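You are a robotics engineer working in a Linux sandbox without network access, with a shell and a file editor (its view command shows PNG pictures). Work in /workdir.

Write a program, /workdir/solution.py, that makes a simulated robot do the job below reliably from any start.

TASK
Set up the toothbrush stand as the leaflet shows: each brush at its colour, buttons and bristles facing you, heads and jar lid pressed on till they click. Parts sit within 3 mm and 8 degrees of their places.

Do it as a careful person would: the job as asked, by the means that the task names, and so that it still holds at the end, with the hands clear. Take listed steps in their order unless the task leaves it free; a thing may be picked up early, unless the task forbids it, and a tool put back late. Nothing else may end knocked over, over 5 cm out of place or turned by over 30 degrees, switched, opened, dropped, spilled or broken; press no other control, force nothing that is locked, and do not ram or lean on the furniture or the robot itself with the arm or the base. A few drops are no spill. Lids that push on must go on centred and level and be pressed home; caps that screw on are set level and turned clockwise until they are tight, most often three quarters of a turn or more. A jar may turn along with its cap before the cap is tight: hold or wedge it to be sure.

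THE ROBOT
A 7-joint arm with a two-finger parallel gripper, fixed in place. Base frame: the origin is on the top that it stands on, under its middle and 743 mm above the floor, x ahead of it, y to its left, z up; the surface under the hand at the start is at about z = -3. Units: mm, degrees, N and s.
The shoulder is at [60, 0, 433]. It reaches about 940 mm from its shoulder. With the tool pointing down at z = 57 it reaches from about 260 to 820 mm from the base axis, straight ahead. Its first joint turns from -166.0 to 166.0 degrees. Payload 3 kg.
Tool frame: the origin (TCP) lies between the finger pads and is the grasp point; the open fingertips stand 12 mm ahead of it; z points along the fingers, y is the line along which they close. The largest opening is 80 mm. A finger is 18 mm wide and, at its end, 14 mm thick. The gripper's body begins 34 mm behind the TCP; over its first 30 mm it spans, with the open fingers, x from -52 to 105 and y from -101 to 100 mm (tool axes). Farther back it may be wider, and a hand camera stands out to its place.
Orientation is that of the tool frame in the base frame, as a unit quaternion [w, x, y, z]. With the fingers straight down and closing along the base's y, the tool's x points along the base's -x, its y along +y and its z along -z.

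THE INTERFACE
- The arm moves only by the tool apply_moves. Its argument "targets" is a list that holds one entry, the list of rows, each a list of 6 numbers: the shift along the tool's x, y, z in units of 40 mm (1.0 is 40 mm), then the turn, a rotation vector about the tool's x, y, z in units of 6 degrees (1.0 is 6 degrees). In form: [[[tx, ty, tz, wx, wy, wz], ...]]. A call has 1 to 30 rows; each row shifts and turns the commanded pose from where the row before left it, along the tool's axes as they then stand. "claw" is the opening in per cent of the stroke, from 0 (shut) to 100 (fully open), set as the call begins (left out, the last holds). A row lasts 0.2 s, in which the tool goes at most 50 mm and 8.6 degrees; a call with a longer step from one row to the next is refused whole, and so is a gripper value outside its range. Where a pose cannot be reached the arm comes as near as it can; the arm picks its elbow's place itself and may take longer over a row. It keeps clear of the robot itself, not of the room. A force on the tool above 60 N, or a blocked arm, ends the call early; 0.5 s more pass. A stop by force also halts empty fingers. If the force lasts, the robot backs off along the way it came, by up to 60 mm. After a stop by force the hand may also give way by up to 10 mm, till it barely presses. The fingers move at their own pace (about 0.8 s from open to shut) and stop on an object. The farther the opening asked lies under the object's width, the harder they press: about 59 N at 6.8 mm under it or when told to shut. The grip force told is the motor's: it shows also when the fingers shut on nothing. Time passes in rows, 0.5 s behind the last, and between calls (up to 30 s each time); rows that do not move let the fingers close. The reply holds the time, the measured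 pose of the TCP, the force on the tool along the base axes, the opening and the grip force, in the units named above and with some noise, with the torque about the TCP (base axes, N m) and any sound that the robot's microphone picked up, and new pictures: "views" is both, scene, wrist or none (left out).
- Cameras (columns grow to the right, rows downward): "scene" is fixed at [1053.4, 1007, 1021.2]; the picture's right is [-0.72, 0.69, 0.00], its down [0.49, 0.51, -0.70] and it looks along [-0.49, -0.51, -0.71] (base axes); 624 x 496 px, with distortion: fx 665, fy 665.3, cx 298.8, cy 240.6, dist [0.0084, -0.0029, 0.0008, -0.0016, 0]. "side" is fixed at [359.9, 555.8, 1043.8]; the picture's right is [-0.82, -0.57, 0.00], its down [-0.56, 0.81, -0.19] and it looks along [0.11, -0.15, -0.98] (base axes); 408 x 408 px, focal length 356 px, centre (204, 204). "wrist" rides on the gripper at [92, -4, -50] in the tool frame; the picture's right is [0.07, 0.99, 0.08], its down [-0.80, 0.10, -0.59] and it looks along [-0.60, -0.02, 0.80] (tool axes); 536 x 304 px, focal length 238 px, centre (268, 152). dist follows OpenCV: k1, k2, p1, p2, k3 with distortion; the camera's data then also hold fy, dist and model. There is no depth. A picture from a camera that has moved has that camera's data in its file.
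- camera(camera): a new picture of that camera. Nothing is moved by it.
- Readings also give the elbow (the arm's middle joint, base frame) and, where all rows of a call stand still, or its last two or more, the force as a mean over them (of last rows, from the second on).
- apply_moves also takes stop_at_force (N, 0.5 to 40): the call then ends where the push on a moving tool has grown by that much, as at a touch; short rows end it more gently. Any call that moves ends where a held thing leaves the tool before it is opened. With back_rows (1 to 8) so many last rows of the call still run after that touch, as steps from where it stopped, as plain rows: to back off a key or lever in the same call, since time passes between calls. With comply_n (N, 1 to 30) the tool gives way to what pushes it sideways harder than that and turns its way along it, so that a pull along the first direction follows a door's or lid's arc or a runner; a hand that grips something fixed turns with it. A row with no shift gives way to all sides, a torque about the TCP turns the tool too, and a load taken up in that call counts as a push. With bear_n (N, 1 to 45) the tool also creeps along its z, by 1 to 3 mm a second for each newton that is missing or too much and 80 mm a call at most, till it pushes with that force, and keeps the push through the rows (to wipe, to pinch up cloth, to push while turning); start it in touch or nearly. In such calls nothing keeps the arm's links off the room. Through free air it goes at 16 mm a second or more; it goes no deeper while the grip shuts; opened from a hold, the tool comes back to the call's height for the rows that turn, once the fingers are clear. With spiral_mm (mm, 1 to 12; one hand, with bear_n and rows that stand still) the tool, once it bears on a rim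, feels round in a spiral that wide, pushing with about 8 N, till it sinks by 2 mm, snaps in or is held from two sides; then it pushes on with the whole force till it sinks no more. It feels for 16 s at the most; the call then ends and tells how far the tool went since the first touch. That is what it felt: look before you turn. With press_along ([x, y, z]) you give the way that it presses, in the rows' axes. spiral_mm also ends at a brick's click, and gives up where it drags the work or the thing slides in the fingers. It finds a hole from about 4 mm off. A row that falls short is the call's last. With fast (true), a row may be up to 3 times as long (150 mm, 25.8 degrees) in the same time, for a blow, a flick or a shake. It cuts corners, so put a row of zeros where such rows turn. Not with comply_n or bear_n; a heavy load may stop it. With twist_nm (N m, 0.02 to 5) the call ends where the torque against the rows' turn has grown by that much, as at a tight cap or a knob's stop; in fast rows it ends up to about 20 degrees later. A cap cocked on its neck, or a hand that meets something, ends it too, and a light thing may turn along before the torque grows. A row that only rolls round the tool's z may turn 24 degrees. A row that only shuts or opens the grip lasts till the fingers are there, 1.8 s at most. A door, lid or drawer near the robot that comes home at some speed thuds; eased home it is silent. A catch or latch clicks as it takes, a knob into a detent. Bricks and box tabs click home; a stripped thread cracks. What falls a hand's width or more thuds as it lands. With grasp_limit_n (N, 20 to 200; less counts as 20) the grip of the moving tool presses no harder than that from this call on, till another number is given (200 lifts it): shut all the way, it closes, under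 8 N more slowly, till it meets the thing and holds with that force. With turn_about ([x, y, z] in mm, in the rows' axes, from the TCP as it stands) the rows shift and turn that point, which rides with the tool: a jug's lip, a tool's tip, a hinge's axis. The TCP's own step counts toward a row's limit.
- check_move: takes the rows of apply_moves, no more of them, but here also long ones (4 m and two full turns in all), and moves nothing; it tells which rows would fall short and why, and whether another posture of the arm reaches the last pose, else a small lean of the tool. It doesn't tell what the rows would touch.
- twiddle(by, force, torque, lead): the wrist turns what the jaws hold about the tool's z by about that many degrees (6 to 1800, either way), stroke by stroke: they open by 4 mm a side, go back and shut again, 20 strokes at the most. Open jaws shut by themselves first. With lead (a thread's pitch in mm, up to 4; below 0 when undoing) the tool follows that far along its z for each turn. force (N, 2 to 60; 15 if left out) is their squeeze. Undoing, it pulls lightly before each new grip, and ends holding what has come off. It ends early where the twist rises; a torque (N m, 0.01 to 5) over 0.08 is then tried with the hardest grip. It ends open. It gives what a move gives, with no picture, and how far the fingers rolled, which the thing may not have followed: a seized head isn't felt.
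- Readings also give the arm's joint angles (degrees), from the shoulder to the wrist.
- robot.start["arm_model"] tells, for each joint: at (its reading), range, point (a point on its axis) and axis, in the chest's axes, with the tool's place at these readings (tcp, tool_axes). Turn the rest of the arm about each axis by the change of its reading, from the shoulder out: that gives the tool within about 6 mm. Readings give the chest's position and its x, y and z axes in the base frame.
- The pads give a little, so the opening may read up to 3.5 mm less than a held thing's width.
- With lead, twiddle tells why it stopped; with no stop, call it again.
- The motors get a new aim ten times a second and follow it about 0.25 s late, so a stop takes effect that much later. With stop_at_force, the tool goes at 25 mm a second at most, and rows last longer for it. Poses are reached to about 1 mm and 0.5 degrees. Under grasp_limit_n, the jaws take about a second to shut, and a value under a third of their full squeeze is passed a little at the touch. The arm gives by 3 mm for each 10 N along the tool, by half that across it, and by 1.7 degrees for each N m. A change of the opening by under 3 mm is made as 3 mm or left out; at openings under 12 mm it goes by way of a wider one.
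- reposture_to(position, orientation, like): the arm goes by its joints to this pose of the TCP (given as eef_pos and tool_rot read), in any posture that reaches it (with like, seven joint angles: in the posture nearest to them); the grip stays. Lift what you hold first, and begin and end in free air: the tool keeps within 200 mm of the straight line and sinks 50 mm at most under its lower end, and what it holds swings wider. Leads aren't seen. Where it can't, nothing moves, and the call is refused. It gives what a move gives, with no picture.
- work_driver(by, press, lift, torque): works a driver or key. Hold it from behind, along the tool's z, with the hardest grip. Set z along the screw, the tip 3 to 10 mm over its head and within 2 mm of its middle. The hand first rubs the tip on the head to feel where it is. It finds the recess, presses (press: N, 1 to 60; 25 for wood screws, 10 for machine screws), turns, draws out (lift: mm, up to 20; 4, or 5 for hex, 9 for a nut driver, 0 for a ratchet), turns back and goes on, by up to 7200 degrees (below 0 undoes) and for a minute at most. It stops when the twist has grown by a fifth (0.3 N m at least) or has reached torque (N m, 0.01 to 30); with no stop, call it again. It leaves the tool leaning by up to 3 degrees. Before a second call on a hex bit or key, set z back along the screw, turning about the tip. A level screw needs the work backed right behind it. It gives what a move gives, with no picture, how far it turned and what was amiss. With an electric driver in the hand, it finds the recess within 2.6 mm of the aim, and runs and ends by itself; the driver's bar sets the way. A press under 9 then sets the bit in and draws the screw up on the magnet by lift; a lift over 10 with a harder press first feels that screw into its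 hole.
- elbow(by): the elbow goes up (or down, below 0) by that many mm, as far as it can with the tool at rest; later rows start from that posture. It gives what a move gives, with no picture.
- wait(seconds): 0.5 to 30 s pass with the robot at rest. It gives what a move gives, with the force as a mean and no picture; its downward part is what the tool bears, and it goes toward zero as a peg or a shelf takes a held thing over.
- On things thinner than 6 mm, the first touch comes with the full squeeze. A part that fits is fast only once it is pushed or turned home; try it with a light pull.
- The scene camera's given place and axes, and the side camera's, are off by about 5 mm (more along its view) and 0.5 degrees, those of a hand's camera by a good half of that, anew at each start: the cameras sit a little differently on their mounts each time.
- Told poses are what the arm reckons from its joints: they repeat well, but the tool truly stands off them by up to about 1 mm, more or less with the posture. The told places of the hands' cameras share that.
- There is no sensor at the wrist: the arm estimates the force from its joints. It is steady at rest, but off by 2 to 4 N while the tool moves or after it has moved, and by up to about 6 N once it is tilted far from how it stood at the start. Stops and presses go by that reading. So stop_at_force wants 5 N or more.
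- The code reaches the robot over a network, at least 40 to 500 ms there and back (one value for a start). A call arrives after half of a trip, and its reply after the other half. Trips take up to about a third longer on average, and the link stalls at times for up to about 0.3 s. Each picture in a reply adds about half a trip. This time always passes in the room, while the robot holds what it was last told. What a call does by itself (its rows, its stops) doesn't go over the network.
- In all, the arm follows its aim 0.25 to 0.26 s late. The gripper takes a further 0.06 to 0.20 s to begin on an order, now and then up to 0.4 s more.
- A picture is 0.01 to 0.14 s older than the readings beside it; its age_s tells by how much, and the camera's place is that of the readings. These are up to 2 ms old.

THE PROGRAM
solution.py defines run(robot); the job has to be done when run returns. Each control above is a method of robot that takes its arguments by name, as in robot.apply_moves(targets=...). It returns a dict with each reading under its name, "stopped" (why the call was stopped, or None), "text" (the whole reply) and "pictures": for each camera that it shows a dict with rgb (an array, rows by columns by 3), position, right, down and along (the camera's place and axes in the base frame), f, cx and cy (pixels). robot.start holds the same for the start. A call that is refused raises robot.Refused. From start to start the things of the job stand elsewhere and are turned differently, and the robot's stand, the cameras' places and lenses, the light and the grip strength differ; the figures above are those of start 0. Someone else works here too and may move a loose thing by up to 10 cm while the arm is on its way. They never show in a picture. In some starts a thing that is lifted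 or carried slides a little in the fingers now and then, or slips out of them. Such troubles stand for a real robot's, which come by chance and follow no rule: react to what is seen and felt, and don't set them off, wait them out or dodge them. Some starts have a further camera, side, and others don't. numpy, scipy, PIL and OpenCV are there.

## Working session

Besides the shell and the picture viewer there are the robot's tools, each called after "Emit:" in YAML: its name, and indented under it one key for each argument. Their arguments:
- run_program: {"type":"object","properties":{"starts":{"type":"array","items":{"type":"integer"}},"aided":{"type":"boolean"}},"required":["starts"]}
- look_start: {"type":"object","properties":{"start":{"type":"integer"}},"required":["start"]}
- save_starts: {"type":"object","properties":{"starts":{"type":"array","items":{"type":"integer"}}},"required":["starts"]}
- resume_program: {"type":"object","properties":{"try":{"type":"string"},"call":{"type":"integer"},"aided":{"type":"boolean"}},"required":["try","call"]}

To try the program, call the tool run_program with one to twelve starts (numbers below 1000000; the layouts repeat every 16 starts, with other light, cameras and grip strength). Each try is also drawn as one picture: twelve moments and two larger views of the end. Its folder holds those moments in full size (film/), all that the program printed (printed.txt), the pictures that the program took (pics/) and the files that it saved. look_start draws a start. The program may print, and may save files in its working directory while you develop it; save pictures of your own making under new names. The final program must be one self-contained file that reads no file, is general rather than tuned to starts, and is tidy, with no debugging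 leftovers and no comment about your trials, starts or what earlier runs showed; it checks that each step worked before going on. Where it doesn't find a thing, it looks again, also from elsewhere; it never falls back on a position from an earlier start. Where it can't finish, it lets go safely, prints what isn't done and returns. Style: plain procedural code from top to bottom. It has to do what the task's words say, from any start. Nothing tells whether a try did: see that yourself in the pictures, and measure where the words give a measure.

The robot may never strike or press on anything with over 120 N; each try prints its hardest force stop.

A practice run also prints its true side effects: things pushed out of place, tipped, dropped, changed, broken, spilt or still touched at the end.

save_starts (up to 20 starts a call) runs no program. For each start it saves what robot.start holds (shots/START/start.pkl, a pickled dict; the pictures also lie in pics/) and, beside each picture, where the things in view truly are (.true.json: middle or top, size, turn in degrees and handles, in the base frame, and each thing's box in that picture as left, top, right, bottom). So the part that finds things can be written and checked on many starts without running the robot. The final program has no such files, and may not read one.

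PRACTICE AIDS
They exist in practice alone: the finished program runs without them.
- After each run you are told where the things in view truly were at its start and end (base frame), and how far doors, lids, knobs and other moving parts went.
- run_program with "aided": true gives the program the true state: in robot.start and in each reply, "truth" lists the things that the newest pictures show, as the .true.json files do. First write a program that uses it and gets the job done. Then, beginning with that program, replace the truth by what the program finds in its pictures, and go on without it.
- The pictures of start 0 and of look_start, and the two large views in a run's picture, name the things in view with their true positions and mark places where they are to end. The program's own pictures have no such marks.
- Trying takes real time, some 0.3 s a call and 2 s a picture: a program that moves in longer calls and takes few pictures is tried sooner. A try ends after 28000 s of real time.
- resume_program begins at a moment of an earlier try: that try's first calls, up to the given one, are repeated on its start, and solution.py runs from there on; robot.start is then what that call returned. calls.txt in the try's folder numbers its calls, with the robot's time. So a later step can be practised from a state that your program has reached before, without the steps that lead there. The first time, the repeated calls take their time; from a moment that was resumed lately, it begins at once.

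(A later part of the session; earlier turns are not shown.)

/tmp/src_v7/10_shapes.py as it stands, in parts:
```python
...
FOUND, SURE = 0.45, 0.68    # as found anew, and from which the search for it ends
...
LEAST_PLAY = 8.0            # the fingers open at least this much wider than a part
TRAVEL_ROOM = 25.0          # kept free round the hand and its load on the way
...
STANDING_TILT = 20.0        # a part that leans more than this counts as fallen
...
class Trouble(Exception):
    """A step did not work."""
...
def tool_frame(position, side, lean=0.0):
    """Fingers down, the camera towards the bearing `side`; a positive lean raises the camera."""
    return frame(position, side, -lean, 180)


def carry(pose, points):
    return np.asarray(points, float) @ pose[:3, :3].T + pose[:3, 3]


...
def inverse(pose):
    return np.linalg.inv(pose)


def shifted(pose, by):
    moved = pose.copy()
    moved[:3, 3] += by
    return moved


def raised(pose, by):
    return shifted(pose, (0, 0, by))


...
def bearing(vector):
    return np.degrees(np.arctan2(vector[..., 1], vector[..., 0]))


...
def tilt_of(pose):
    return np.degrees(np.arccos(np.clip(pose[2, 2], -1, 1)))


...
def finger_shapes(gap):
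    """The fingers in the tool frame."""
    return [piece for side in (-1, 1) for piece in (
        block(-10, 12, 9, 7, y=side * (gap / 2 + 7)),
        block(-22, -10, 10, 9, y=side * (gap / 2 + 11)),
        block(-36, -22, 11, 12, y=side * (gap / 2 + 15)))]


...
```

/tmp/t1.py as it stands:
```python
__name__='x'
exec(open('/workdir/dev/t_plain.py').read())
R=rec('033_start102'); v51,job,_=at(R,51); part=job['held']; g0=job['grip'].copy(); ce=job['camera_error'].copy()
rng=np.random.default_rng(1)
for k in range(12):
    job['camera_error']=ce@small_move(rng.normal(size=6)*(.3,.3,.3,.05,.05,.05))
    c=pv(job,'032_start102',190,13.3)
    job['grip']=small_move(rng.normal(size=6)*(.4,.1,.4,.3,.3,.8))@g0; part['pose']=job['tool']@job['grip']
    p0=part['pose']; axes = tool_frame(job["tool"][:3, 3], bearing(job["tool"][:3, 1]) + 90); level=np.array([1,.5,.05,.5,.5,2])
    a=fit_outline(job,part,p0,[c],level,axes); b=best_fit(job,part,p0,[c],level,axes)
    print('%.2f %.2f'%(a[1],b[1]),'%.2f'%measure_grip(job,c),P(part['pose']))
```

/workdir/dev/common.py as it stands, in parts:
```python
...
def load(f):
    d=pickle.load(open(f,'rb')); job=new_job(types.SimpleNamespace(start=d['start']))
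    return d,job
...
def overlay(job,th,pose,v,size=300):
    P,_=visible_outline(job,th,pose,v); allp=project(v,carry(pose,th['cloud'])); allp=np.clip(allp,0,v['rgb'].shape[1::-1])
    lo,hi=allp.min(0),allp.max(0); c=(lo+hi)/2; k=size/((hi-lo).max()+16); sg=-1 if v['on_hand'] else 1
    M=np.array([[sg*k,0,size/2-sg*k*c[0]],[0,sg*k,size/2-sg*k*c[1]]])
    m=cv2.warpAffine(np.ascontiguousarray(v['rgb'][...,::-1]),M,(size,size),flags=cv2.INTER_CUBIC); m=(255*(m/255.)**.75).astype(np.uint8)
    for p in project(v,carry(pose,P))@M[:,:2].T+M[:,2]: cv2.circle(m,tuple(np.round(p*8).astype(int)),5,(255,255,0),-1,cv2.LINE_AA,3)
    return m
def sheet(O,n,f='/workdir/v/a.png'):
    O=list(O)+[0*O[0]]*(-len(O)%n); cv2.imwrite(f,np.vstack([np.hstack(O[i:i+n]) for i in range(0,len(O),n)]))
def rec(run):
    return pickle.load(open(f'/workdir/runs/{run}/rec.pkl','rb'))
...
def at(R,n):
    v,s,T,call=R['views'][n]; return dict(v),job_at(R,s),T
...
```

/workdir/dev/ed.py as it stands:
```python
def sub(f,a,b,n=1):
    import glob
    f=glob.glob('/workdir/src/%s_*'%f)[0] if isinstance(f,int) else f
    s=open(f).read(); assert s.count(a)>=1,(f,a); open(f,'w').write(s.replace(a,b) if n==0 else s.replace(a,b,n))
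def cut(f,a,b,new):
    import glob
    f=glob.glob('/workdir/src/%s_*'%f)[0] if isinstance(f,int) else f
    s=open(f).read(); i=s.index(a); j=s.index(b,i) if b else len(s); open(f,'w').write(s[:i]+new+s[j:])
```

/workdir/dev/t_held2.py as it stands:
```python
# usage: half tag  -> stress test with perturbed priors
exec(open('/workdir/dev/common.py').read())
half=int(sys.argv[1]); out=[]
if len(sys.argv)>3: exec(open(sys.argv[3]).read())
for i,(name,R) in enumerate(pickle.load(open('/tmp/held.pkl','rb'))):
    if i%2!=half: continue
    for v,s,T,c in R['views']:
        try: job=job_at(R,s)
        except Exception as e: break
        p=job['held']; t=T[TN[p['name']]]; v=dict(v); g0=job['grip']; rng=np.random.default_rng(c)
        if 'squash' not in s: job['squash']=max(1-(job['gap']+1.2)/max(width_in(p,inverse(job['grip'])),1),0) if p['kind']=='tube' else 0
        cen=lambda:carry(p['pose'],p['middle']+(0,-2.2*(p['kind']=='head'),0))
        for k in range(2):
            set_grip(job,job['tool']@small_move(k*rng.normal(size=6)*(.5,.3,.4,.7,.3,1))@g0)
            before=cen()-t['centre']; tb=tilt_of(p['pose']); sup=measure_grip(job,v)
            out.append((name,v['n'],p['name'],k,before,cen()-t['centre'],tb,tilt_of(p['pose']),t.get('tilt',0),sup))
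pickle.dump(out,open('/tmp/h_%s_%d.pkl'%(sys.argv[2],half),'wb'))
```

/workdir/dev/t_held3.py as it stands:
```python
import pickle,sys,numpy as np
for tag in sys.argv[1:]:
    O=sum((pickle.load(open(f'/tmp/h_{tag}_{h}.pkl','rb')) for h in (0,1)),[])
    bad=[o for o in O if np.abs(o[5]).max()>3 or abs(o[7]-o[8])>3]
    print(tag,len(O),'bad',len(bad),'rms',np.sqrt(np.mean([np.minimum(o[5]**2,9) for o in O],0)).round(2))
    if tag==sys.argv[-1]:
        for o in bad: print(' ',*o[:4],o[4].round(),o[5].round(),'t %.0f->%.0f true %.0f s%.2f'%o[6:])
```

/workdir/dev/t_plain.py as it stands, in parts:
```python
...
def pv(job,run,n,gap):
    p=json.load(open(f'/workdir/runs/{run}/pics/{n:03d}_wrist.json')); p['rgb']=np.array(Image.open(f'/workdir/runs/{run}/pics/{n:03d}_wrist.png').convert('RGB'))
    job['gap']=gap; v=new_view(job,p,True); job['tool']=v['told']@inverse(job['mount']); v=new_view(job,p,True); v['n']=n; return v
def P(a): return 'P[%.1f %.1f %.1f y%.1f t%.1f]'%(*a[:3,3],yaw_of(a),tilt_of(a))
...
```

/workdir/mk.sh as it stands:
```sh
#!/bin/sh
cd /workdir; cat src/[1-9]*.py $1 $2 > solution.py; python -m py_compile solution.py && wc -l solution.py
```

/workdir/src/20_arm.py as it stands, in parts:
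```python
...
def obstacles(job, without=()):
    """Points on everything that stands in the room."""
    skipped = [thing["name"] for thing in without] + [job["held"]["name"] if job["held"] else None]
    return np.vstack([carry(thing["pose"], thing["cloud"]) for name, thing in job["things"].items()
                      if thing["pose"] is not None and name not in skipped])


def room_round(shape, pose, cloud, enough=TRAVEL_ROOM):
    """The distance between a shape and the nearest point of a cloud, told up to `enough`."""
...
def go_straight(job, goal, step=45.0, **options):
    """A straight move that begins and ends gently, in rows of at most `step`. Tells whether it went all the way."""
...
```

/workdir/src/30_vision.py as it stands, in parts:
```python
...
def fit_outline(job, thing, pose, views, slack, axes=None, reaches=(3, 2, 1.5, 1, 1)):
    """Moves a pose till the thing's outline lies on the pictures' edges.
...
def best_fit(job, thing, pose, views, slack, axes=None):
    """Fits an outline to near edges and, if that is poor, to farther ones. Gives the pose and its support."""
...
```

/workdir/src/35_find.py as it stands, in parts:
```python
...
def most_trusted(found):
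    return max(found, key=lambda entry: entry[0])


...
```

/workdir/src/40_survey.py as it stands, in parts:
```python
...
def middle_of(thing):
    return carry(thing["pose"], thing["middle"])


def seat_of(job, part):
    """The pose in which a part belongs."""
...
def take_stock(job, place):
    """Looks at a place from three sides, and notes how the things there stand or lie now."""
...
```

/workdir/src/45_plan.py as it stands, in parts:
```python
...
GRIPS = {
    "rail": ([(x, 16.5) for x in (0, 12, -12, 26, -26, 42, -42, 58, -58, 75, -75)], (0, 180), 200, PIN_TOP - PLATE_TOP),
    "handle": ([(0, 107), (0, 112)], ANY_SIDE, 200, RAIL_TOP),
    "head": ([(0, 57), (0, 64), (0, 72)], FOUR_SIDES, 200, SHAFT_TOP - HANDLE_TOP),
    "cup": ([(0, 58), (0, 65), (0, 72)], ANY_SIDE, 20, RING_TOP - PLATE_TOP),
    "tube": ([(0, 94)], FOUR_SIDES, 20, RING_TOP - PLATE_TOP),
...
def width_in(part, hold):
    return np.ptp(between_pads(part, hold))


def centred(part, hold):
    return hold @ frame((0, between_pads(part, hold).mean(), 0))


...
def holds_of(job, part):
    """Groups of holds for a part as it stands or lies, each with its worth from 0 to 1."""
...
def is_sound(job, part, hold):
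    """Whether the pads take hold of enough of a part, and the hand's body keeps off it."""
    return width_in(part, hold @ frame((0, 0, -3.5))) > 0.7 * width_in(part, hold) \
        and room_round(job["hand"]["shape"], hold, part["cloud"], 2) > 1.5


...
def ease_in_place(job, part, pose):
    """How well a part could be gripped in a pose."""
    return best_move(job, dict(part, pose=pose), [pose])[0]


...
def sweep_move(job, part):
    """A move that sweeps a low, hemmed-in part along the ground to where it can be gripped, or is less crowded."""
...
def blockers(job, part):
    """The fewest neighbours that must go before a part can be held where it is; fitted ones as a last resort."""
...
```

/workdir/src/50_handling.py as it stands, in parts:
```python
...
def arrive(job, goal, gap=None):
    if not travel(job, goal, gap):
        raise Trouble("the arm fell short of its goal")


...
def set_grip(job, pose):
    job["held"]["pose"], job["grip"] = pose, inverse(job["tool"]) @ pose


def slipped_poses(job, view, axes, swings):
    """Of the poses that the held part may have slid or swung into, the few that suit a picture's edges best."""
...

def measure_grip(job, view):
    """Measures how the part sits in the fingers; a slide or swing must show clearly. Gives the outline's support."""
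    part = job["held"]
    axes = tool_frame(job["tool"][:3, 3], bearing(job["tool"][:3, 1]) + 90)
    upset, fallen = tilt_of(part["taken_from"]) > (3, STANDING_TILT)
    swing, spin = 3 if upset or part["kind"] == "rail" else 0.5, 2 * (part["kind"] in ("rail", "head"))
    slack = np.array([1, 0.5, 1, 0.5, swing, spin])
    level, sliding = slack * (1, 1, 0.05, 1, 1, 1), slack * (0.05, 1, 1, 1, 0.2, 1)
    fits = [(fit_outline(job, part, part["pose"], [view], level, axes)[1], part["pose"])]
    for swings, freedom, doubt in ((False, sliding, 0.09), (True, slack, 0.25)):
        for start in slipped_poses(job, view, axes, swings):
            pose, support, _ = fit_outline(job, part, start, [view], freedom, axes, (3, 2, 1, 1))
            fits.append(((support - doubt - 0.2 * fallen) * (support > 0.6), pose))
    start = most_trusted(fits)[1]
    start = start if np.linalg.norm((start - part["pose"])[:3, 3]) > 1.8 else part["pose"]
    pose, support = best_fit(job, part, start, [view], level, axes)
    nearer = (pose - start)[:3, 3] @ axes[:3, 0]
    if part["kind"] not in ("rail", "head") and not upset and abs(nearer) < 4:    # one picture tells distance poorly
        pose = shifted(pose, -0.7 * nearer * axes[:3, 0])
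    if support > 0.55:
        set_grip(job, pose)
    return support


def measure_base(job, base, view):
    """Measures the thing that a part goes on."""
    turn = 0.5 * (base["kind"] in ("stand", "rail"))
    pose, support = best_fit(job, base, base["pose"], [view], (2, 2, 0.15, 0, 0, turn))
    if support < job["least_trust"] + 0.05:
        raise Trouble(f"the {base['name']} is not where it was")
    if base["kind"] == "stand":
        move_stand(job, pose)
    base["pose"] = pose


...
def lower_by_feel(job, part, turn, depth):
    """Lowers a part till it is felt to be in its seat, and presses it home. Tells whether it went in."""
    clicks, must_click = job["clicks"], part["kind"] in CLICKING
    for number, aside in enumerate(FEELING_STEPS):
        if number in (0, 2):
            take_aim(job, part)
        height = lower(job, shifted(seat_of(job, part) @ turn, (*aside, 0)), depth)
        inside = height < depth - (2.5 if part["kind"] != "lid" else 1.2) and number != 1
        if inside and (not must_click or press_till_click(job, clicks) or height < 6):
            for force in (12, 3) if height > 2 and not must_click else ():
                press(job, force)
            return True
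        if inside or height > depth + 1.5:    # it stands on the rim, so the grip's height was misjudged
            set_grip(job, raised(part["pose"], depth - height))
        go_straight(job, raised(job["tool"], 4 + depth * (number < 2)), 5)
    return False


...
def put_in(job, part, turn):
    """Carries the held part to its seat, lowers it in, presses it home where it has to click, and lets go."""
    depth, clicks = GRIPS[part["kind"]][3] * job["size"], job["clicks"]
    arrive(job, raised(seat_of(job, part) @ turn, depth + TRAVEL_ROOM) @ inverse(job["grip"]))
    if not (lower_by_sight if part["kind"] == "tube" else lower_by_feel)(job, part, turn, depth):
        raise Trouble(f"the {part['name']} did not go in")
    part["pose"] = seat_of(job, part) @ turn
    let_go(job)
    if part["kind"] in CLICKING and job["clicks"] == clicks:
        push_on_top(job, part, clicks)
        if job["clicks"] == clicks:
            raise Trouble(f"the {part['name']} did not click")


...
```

View /workdir/v/a.png

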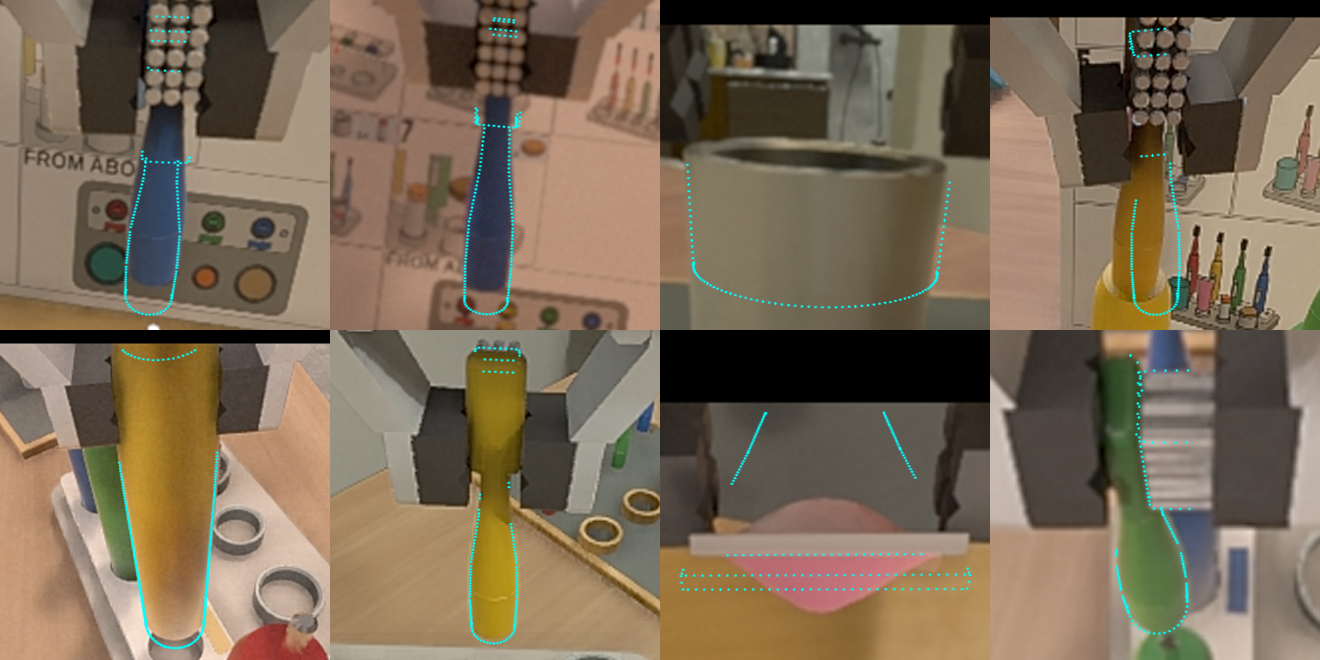

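```bash
cd /workdir && cat > /tmp/e1.py <<'EOF'
exec(open('/workdir/dev/ed.py').read())
cut(50,'def measure_grip(job, view):','def measure_base','''def measure_grip(job, view):
    """Measures how the part sits in the fingers; a slide or swing must show clearly. Gives the outline's support."""
    part, believed = job["held"], job["held"]["pose"]
    axes = tool_frame(job["tool"][:3, 3], bearing(job["tool"][:3, 1]) + 90)
    upset, fallen = tilt_of(part["taken_from"]) > (3, STANDING_TILT)
    swing, spin = 3 if upset or part["kind"] == "rail" else 0.5, 2 * (part["kind"] in ("rail", "head"))
    slack = np.array([1, 0.5, 1, 0.5, swing, spin])
    sideways, level, sliding = slack * [(0.05, 1, 0.05, 1, 0.05, 1), (1, 1, 0.05, 1, 1, 1), (0.05, 1, 1, 1, 0.2, 1)]
    set_grip(job, best_fit(job, part, believed, [view], sideways, axes)[0])
    fits = [(fit_outline(job, part, start, [view], level, axes)[1], start) for start in (believed, part["pose"])]
    unmoved = most_trusted(fits)[1]
    for swings, freedom, doubt in ((False, sliding, 0.09), (True, slack, 0.25)):
        for start in slipped_poses(job, view, axes, swings):
            pose, support, _ = fit_outline(job, part, start, [view], freedom, axes, (3, 2, 1, 1))
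            fits.append(((support - doubt - 0.2 * fallen) * (support > 0.6), pose))
    start = most_trusted(fits)[1]
    start = start if np.linalg.norm((start - unmoved)[:3, 3]) > 1.8 else unmoved
    pose, support = best_fit(job, part, start, [view], level, axes)
    nearer = (pose - start)[:3, 3] @ axes[:3, 0]
    if part["kind"] not in ("rail", "head") and not upset and abs(nearer) < 4:    # one picture tells distance poorly
        pose = shifted(pose, -0.7 * nearer * axes[:3, 0])
    set_grip(job, pose if support > 0.55 else believed)
    return support


''')
EOF
python /tmp/e1.py; (python dev/t_held2.py 0 new & python dev/t_held2.py 1 new; wait); python dev/t_held3.py old new
```

```text
old 1564 bad 41 rms [0.68 0.72 1.1 ]
new 1564 bad 29 rms [0.64 0.68 1.07]
  016_start32 89 yellow head 0 [-3.  0. -7.] [-3.  0. -7.] t 1->1 true 6 s0.44
  016_start32 89 yellow head 1 [-4.  0. -7.] [-4.  0. -7.] t 2->2 true 6 s0.40
  017_start38 46 yellow handle 0 [-0. -1. -5.] [ 0. -1. -5.] t 0->0 true 0 s0.79
  017_start38 46 yellow handle 1 [-0. -1. -6.] [-0. -1. -6.] t 1->1 true 0 s0.79
  019_start52 37 blue head 0 [  0.  -1. -13.] [  0.  -1. -13.] t 0->0 true 0 s0.40
  019_start52 37 blue head 1 [ -1.  -0. -13.] [ -1.  -0. -13.] t 1->1 true 0 s0.40
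  019_start60 24 green handle 1 [-0. -1. -3.] [ 0. -1. -3.] t 1->1 true 0 s0.61
  019_start60 38 blue head 1 [-0. -0. -3.] [ 0. -1. -3.] t 1->2 true 2 s0.86
  021_start74 100 tube 0 [ 5. 12. -2.] [ 5. 12. -2.] t 0->0 true 14 s0.21
  015_start2 81 blue head 0 [-0. -0. -1.] [-0. -0. -1.] t 90->90 true 98 s0.21
  015_start2 81 blue head 1 [-1. -1. -1.] [-1. -1. -1.] t 90->90 true 98 s0.18
  016_start33 69 tube 0 [ 1. 16. -3.] [ 1. 16. -3.] t 0->0 true 25 s0.42
  016_start33 69 tube 1 [ 2. 16. -3.] [ 2. 16. -3.] t 1->1 true 25 s0.43
  016_start36 53 blue head 0 [-1. -1. -9.] [-1. -1. -9.] t 0->0 true 0 s0.38
  016_start36 53 blue head 1 [-1. -1. -9.] [-1. -1. -9.] t 1->1 true 0 s0.40
  016_start36 88 timer 1 [-0. -1. -3.] [-0. -1. -3.] t 0->0 true 1 s0.52
  017_start35 50 blue handle 1 [ 0. -3. -0.] [-0. -3. -0.] t 2->2 true 1 s0.72
  018_start54 52 tube 1 [-1. -0. -2.] [-1.  2. -1.] t 1->4 true 0 s0.86
  019_start61 102 jar 1 [-0.  2. 21.] [-0.  2. 21.] t 1->1 true 1 s0.43
  019_start61 103 jar 0 [ 0.  0. 22.] [ 0.  0. 22.] t 1->1 true 1 s0.47
  019_start61 103 jar 1 [-0.  1. 22.] [-0.  1. 22.] t 1->1 true 1 s0.48
  030_start75 67 timer 1 [-1.  0. -2.] [-1. -4. -2.] t 2->1 true 1 s0.73
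  030_start77 37 yellow head 0 [ 2.  0. -4.] [ 3.  0. -4.] t 0->0 true 0 s0.90
  030_start77 37 yellow head 1 [ 1.  0. -4.] [ 3.  0. -4.] t 0->0 true 0 s0.91
  030_start77 47 green head 0 [ 0.  1. -4.] [ 1.  1. -4.] t 0->0 true 1 s0.96
  030_start77 47 green head 1 [ 1.  1. -4.] [ 1.  1. -4.] t 1->0 true 1 s0.97
  030_start77 52 blue head 0 [ 1.  0. -4.] [ 1.  1. -4.] t 0->0 true 1 s0.93
  030_start77 52 blue head 1 [ 0.  1. -3.] [ 1.  1. -3.] t 1->0 true 1 s0.92
  030_start77 65 jar 1 [ 1.  1. -3.] [-0.  1. -3.] t 1->1 true 1 s0.75
```

```bash
cd /workdir && cat > /tmp/e2.py <<'EOF'
exec(open('/workdir/dev/ed.py').read())
cut(50,'    set_grip(job, best_fit(job, part, believed','    for swings, freedom, doubt','''    starts = believed, best_fit(job, part, believed, [view], sideways, axes)[0]
    fits = [(fit_outline(job, part, start, [view], level, axes)[1], start) for start in starts]
    unmoved = starts[int(fits[1][0] > max(fits[0][0] + 0.05, FOUND))]
    set_grip(job, unmoved)
''')
cut(50,'        inside = height < depth - (2.5','        if inside and (not must_click','''        if height < -9:    # it went past its seat without a touch
            go_straight(job, raised(job["tool"], depth + TRAVEL_ROOM - height), 5)
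            break
        inside = height < depth - (2.5 if part["kind"] != "lid" else 1.2) and number != 1
''')
cut(50,'    depth, clicks = GRIPS[part["kind"]][3] * job["size"], job["clicks"]','    part["pose"] = seat_of(job, part) @ turn\n    let_go','''    depth, clicks, grip = GRIPS[part["kind"]][3] * job["size"], job["clicks"], job["grip"]
    for _ in range(2):
        arrive(job, raised(seat_of(job, part) @ turn, depth + TRAVEL_ROOM) @ inverse(grip))
        if (lower_by_sight if part["kind"] == "tube" else lower_by_feel)(job, part, turn, depth):
            break
        set_grip(job, job["tool"] @ grip)
    else:
        raise Trouble(f"the {part['name']} did not go in")
''')
EOF
python /tmp/e2.py; ./mk.sh; grep -h "/lower ->" runs/03*/log.txt runs/021*/log.txt runs/019*/log.txt | awk '{print int($NF)}' | sort -n | uniq -c | head -12 | tr '\n' ';'
cat > /tmp/t3.py <<'EOF'
__name__='x'
exec(open('/workdir/dev/t_plain.py').read())
R=rec('033_start102'); v,job,T=at(R,52); job['held']=None; part=job['things']['yellow head']; part['placed']=False
V=iter([pv(job,'032_start102',n,80) for n in (221,224,226)])
def look_at(*a): return next(V)
take_stock(job,part['pose'][:3,3]); print(P(part['pose']),middle_of(part), carry(inverse(job['things']['stand']['pose']),middle_of(part)), (inverse(job['things']['stand']['pose'])@part['pose'])[:3,:3])
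del job['robot']; pickle.dump((job,R['start']),open('/tmp/groove.pkl','wb')); job['robot']=types.SimpleNamespace(start=R['start'])
t=time.time(); print('ease',ease_in_place(job,part,part['pose']),[b['name'] for b in blockers(job,part)],sweep_move(job,part)[0],time.time()-t)
for gone in (['yellow'],['green'],['yellow','green'],['green','blue'],['yellow','green','blue']):
    j=dict(job,things={n:t for n,t in job['things'].items() if n not in [g+' handle' for g in gone]})
    print(gone,ease_in_place(j,part,part['pose']),sweep_move(j,part)[0])
EOF
python /tmp/t3.py
```

```text
2083 solution.py
      1 -6;      4 -1;    208 0;     87 1;     18 2;      8 3;     13 4;     17 5;      7 6;      3 7;      4 8;      8 9;P[455.0 338.1 19.3 y-81.8 t90.4] [417.84 340.11  19.08] [25.32 -5.83 24.76] [[-0.    0.13  0.99]
 [ 0.03  0.99 -0.13]
 [-1.    0.03 -0.01]]
ease 0.0 [] 8.83357695825558e-05 18.722524642944336
['yellow'] 0.0 0.0022577567746487814
['green'] 0.0 0.0
['yellow', 'green'] 0.0 0.003721841341534404
['green', 'blue'] 0.0 0.0
['yellow', 'green', 'blue'] 0.0 0.0
```

```bash
cd /workdir && ./mk.sh && python dev/lint.py && cat > /tmp/t4.py <<'EOF'
__name__='x'
exec(open('/workdir/dev/t_plain.py').read())
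job,start=pickle.load(open('/tmp/groove.pkl','rb')); job['robot']=types.SimpleNamespace(start=start); part=job['things']['yellow head']
S=job['things']['stand']['pose']; print('size',job['size'])
j=dict(job,things={n:t for n,t in job['things'].items() if 'handle' not in n})
cloud=obstacles(j,[part])
for worth,holds in holds_of(job,part):
    hs=[centred(part,h) for h in holds if is_sound(job,part,h)]
    if not hs: print(worth,'none sound',len(holds)); continue
    r=[room_round(finger_shapes(min(width_in(part,h)+LEAST_PLAY,80)),part['pose']@h,cloud) for h in hs]; n=int(np.argmax(r))
    print('%.2f'%worth,len(holds),len(hs),'best finger room %.1f'%r[n],'w %.1f'%width_in(part,hs[n]),(inverse(S)@part['pose']@hs[n])[:3,[1,2,3]].T.round(1).tolist())
v=pv(job,'032_start102',224,80); O=[overlay(job,part,part['pose'],pv(job,'032_start102',n,80),400) for n in (221,224,226)]; sheet(O,3)
EOF
python /tmp/t4.py
```

```text
2083 solution.py
unused ['run']
work UNDEFINED {'trouble'}
run UNDEFINED {'trouble'}
0 long
size 1.022739740643893
1.00 156 150 best finger room -2.2 w 14.4 [[-0.1, -1.0, 0.3], [-0.4, -0.2, -0.9], [52.5, -11.3, 33.7]]
0.90 156 136 best finger room -1.8 w 14.0 [[-0.1, -1.0, 0.3], [-0.4, -0.2, -0.9], [53.3, -11.1, 35.5]]
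0.81 156 114 best finger room -1.8 w 14.0 [[-0.1, -1.0, 0.3], [-0.4, -0.2, -0.9], [54.1, -10.7, 37.3]]
0.73 156 145 best finger room -1.4 w 13.3 [[-0.1, -1.0, -0.0], [-0.8, 0.1, -0.6], [61.9, -15.1, 30.0]]
0.66 156 133 best finger room -0.3 w 13.3 [[0.1, 1.0, 0.0], [-0.7, 0.1, -0.7], [62.5, -15.2, 32.3]]
0.59 156 108 best finger room 1.5 w 13.3 [[-0.1, -1.0, -0.0], [-0.6, 0.1, -0.8], [62.7, -15.2, 34.8]]
0.53 156 134 best finger room -2.2 w 14.2 [[0.1, 1.0, 0.0], [0.6, -0.1, -0.8], [35.2, -11.1, 31.8]]
0.48 156 134 best finger room -4.7 w 12.5 [[0.1, 0.9, 0.5], [0.2, 0.5, -0.9], [1.0, -6.8, 32.2]]
0.43 156 138 best finger room -4.4 w 12.2 [[0.1, 0.9, 0.5], [0.1, 0.5, -0.9], [13.2, -8.7, 32.6]]
0.30 9 9 best finger room -3.5 w 74.5 [[1.0, -0.1, -0.0], [-0.1, -0.5, -0.9], [25.9, -1.9, 31.7]]
0.30 9 9 best finger room -2.5 w 74.5 [[1.0, -0.1, -0.0], [-0.1, -0.5, -0.9], [26.1, -0.6, 33.9]]
0.20 9 9 best finger room -2.1 w 74.5 [[1.0, -0.1, -0.0], [0.1, 0.5, -0.9], [25.5, -4.7, 34.7]]
0.20 9 9 best finger room -1.6 w 74.5 [[1.0, -0.1, -0.0], [0.1, 0.5, -0.9], [25.4, -5.9, 36.9]]
0.20 9 9 best finger room -3.5 w 74.5 [[1.0, -0.1, -0.0], [-0.1, -0.5, -0.9], [25.2, -7.0, 34.7]]
0.20 9 9 best finger room -1.5 w 74.5 [[1.0, -0.1, -0.0], [-0.1, -0.7, -0.7], [25.8, -2.7, 36.4]]
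```

View /workdir/v/a.png

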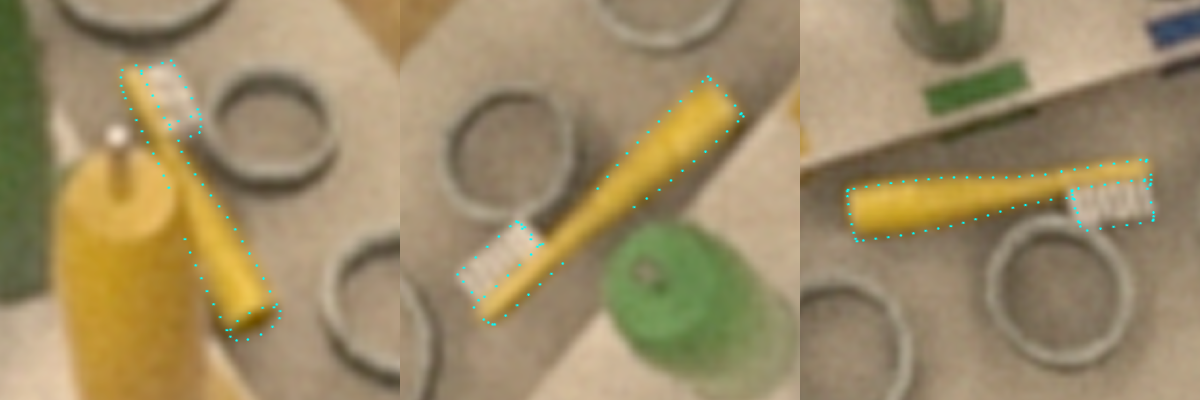

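```bash
cd /workdir && (python dev/t_held2.py 0 new2 & python dev/t_held2.py 1 new2; wait); python dev/t_held3.py old new2 | grep -v -E "030_start77|016_start3|019_start52|015_start2|017_start38"; python /tmp/t1.py; ./mk.sh dev/hook.py
```

```text
old 1564 bad 41 rms [0.68 0.72 1.1 ]
new2 1564 bad 26 rms [0.64 0.68 1.07]
  019_start60 24 green handle 1 [-0. -1. -3.] [-0. -1. -3.] t 1->1 true 0 s0.59
  019_start60 38 blue head 1 [-0. -0. -3.] [ 0. -1. -3.] t 1->2 true 2 s0.83
  019_start61 60 cup 0 [ 1. -0. -0.] [ 1. -0.  3.] t 0->4 true 0 s0.79
  019_start61 102 jar 1 [-0.  2. 21.] [-0.  2. 21.] t 1->1 true 1 s0.43
  019_start61 103 jar 0 [ 0.  0. 22.] [ 0.  0. 22.] t 1->1 true 1 s0.46
  019_start61 103 jar 1 [-0.  1. 22.] [-0.  1. 22.] t 1->1 true 1 s0.48
0.81 0.81 0.81 P[475.1 299.7 177.0 y-176.1 t1.5]
0.37 0.87 0.90 P[475.8 300.3 177.2 y-175.5 t1.9]
0.47 0.90 0.95 P[476.4 300.9 177.3 y-175.4 t1.9]
0.41 0.88 0.94 P[476.3 300.4 177.2 y-174.8 t1.9]
0.80 0.80 0.87 P[475.0 299.7 176.8 y-175.7 t1.8]
0.88 0.88 0.95 P[475.9 300.0 177.8 y-175.4 t1.9]
0.37 0.83 0.89 P[475.3 300.3 176.9 y-175.2 t1.9]
0.81 0.81 0.81 P[475.5 299.6 177.2 y-174.1 t1.5]
0.37 0.80 0.88 P[475.3 300.2 176.7 y-175.2 t1.8]
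0.81 0.81 0.88 P[475.9 299.6 177.5 y-175.3 t1.8]
0.78 0.78 0.88 P[476.4 299.3 177.5 y-174.9 t1.7]
0.90 0.90 0.90 P[475.7 300.1 177.6 y-175.2 t1.7]
2172 solution.py
```

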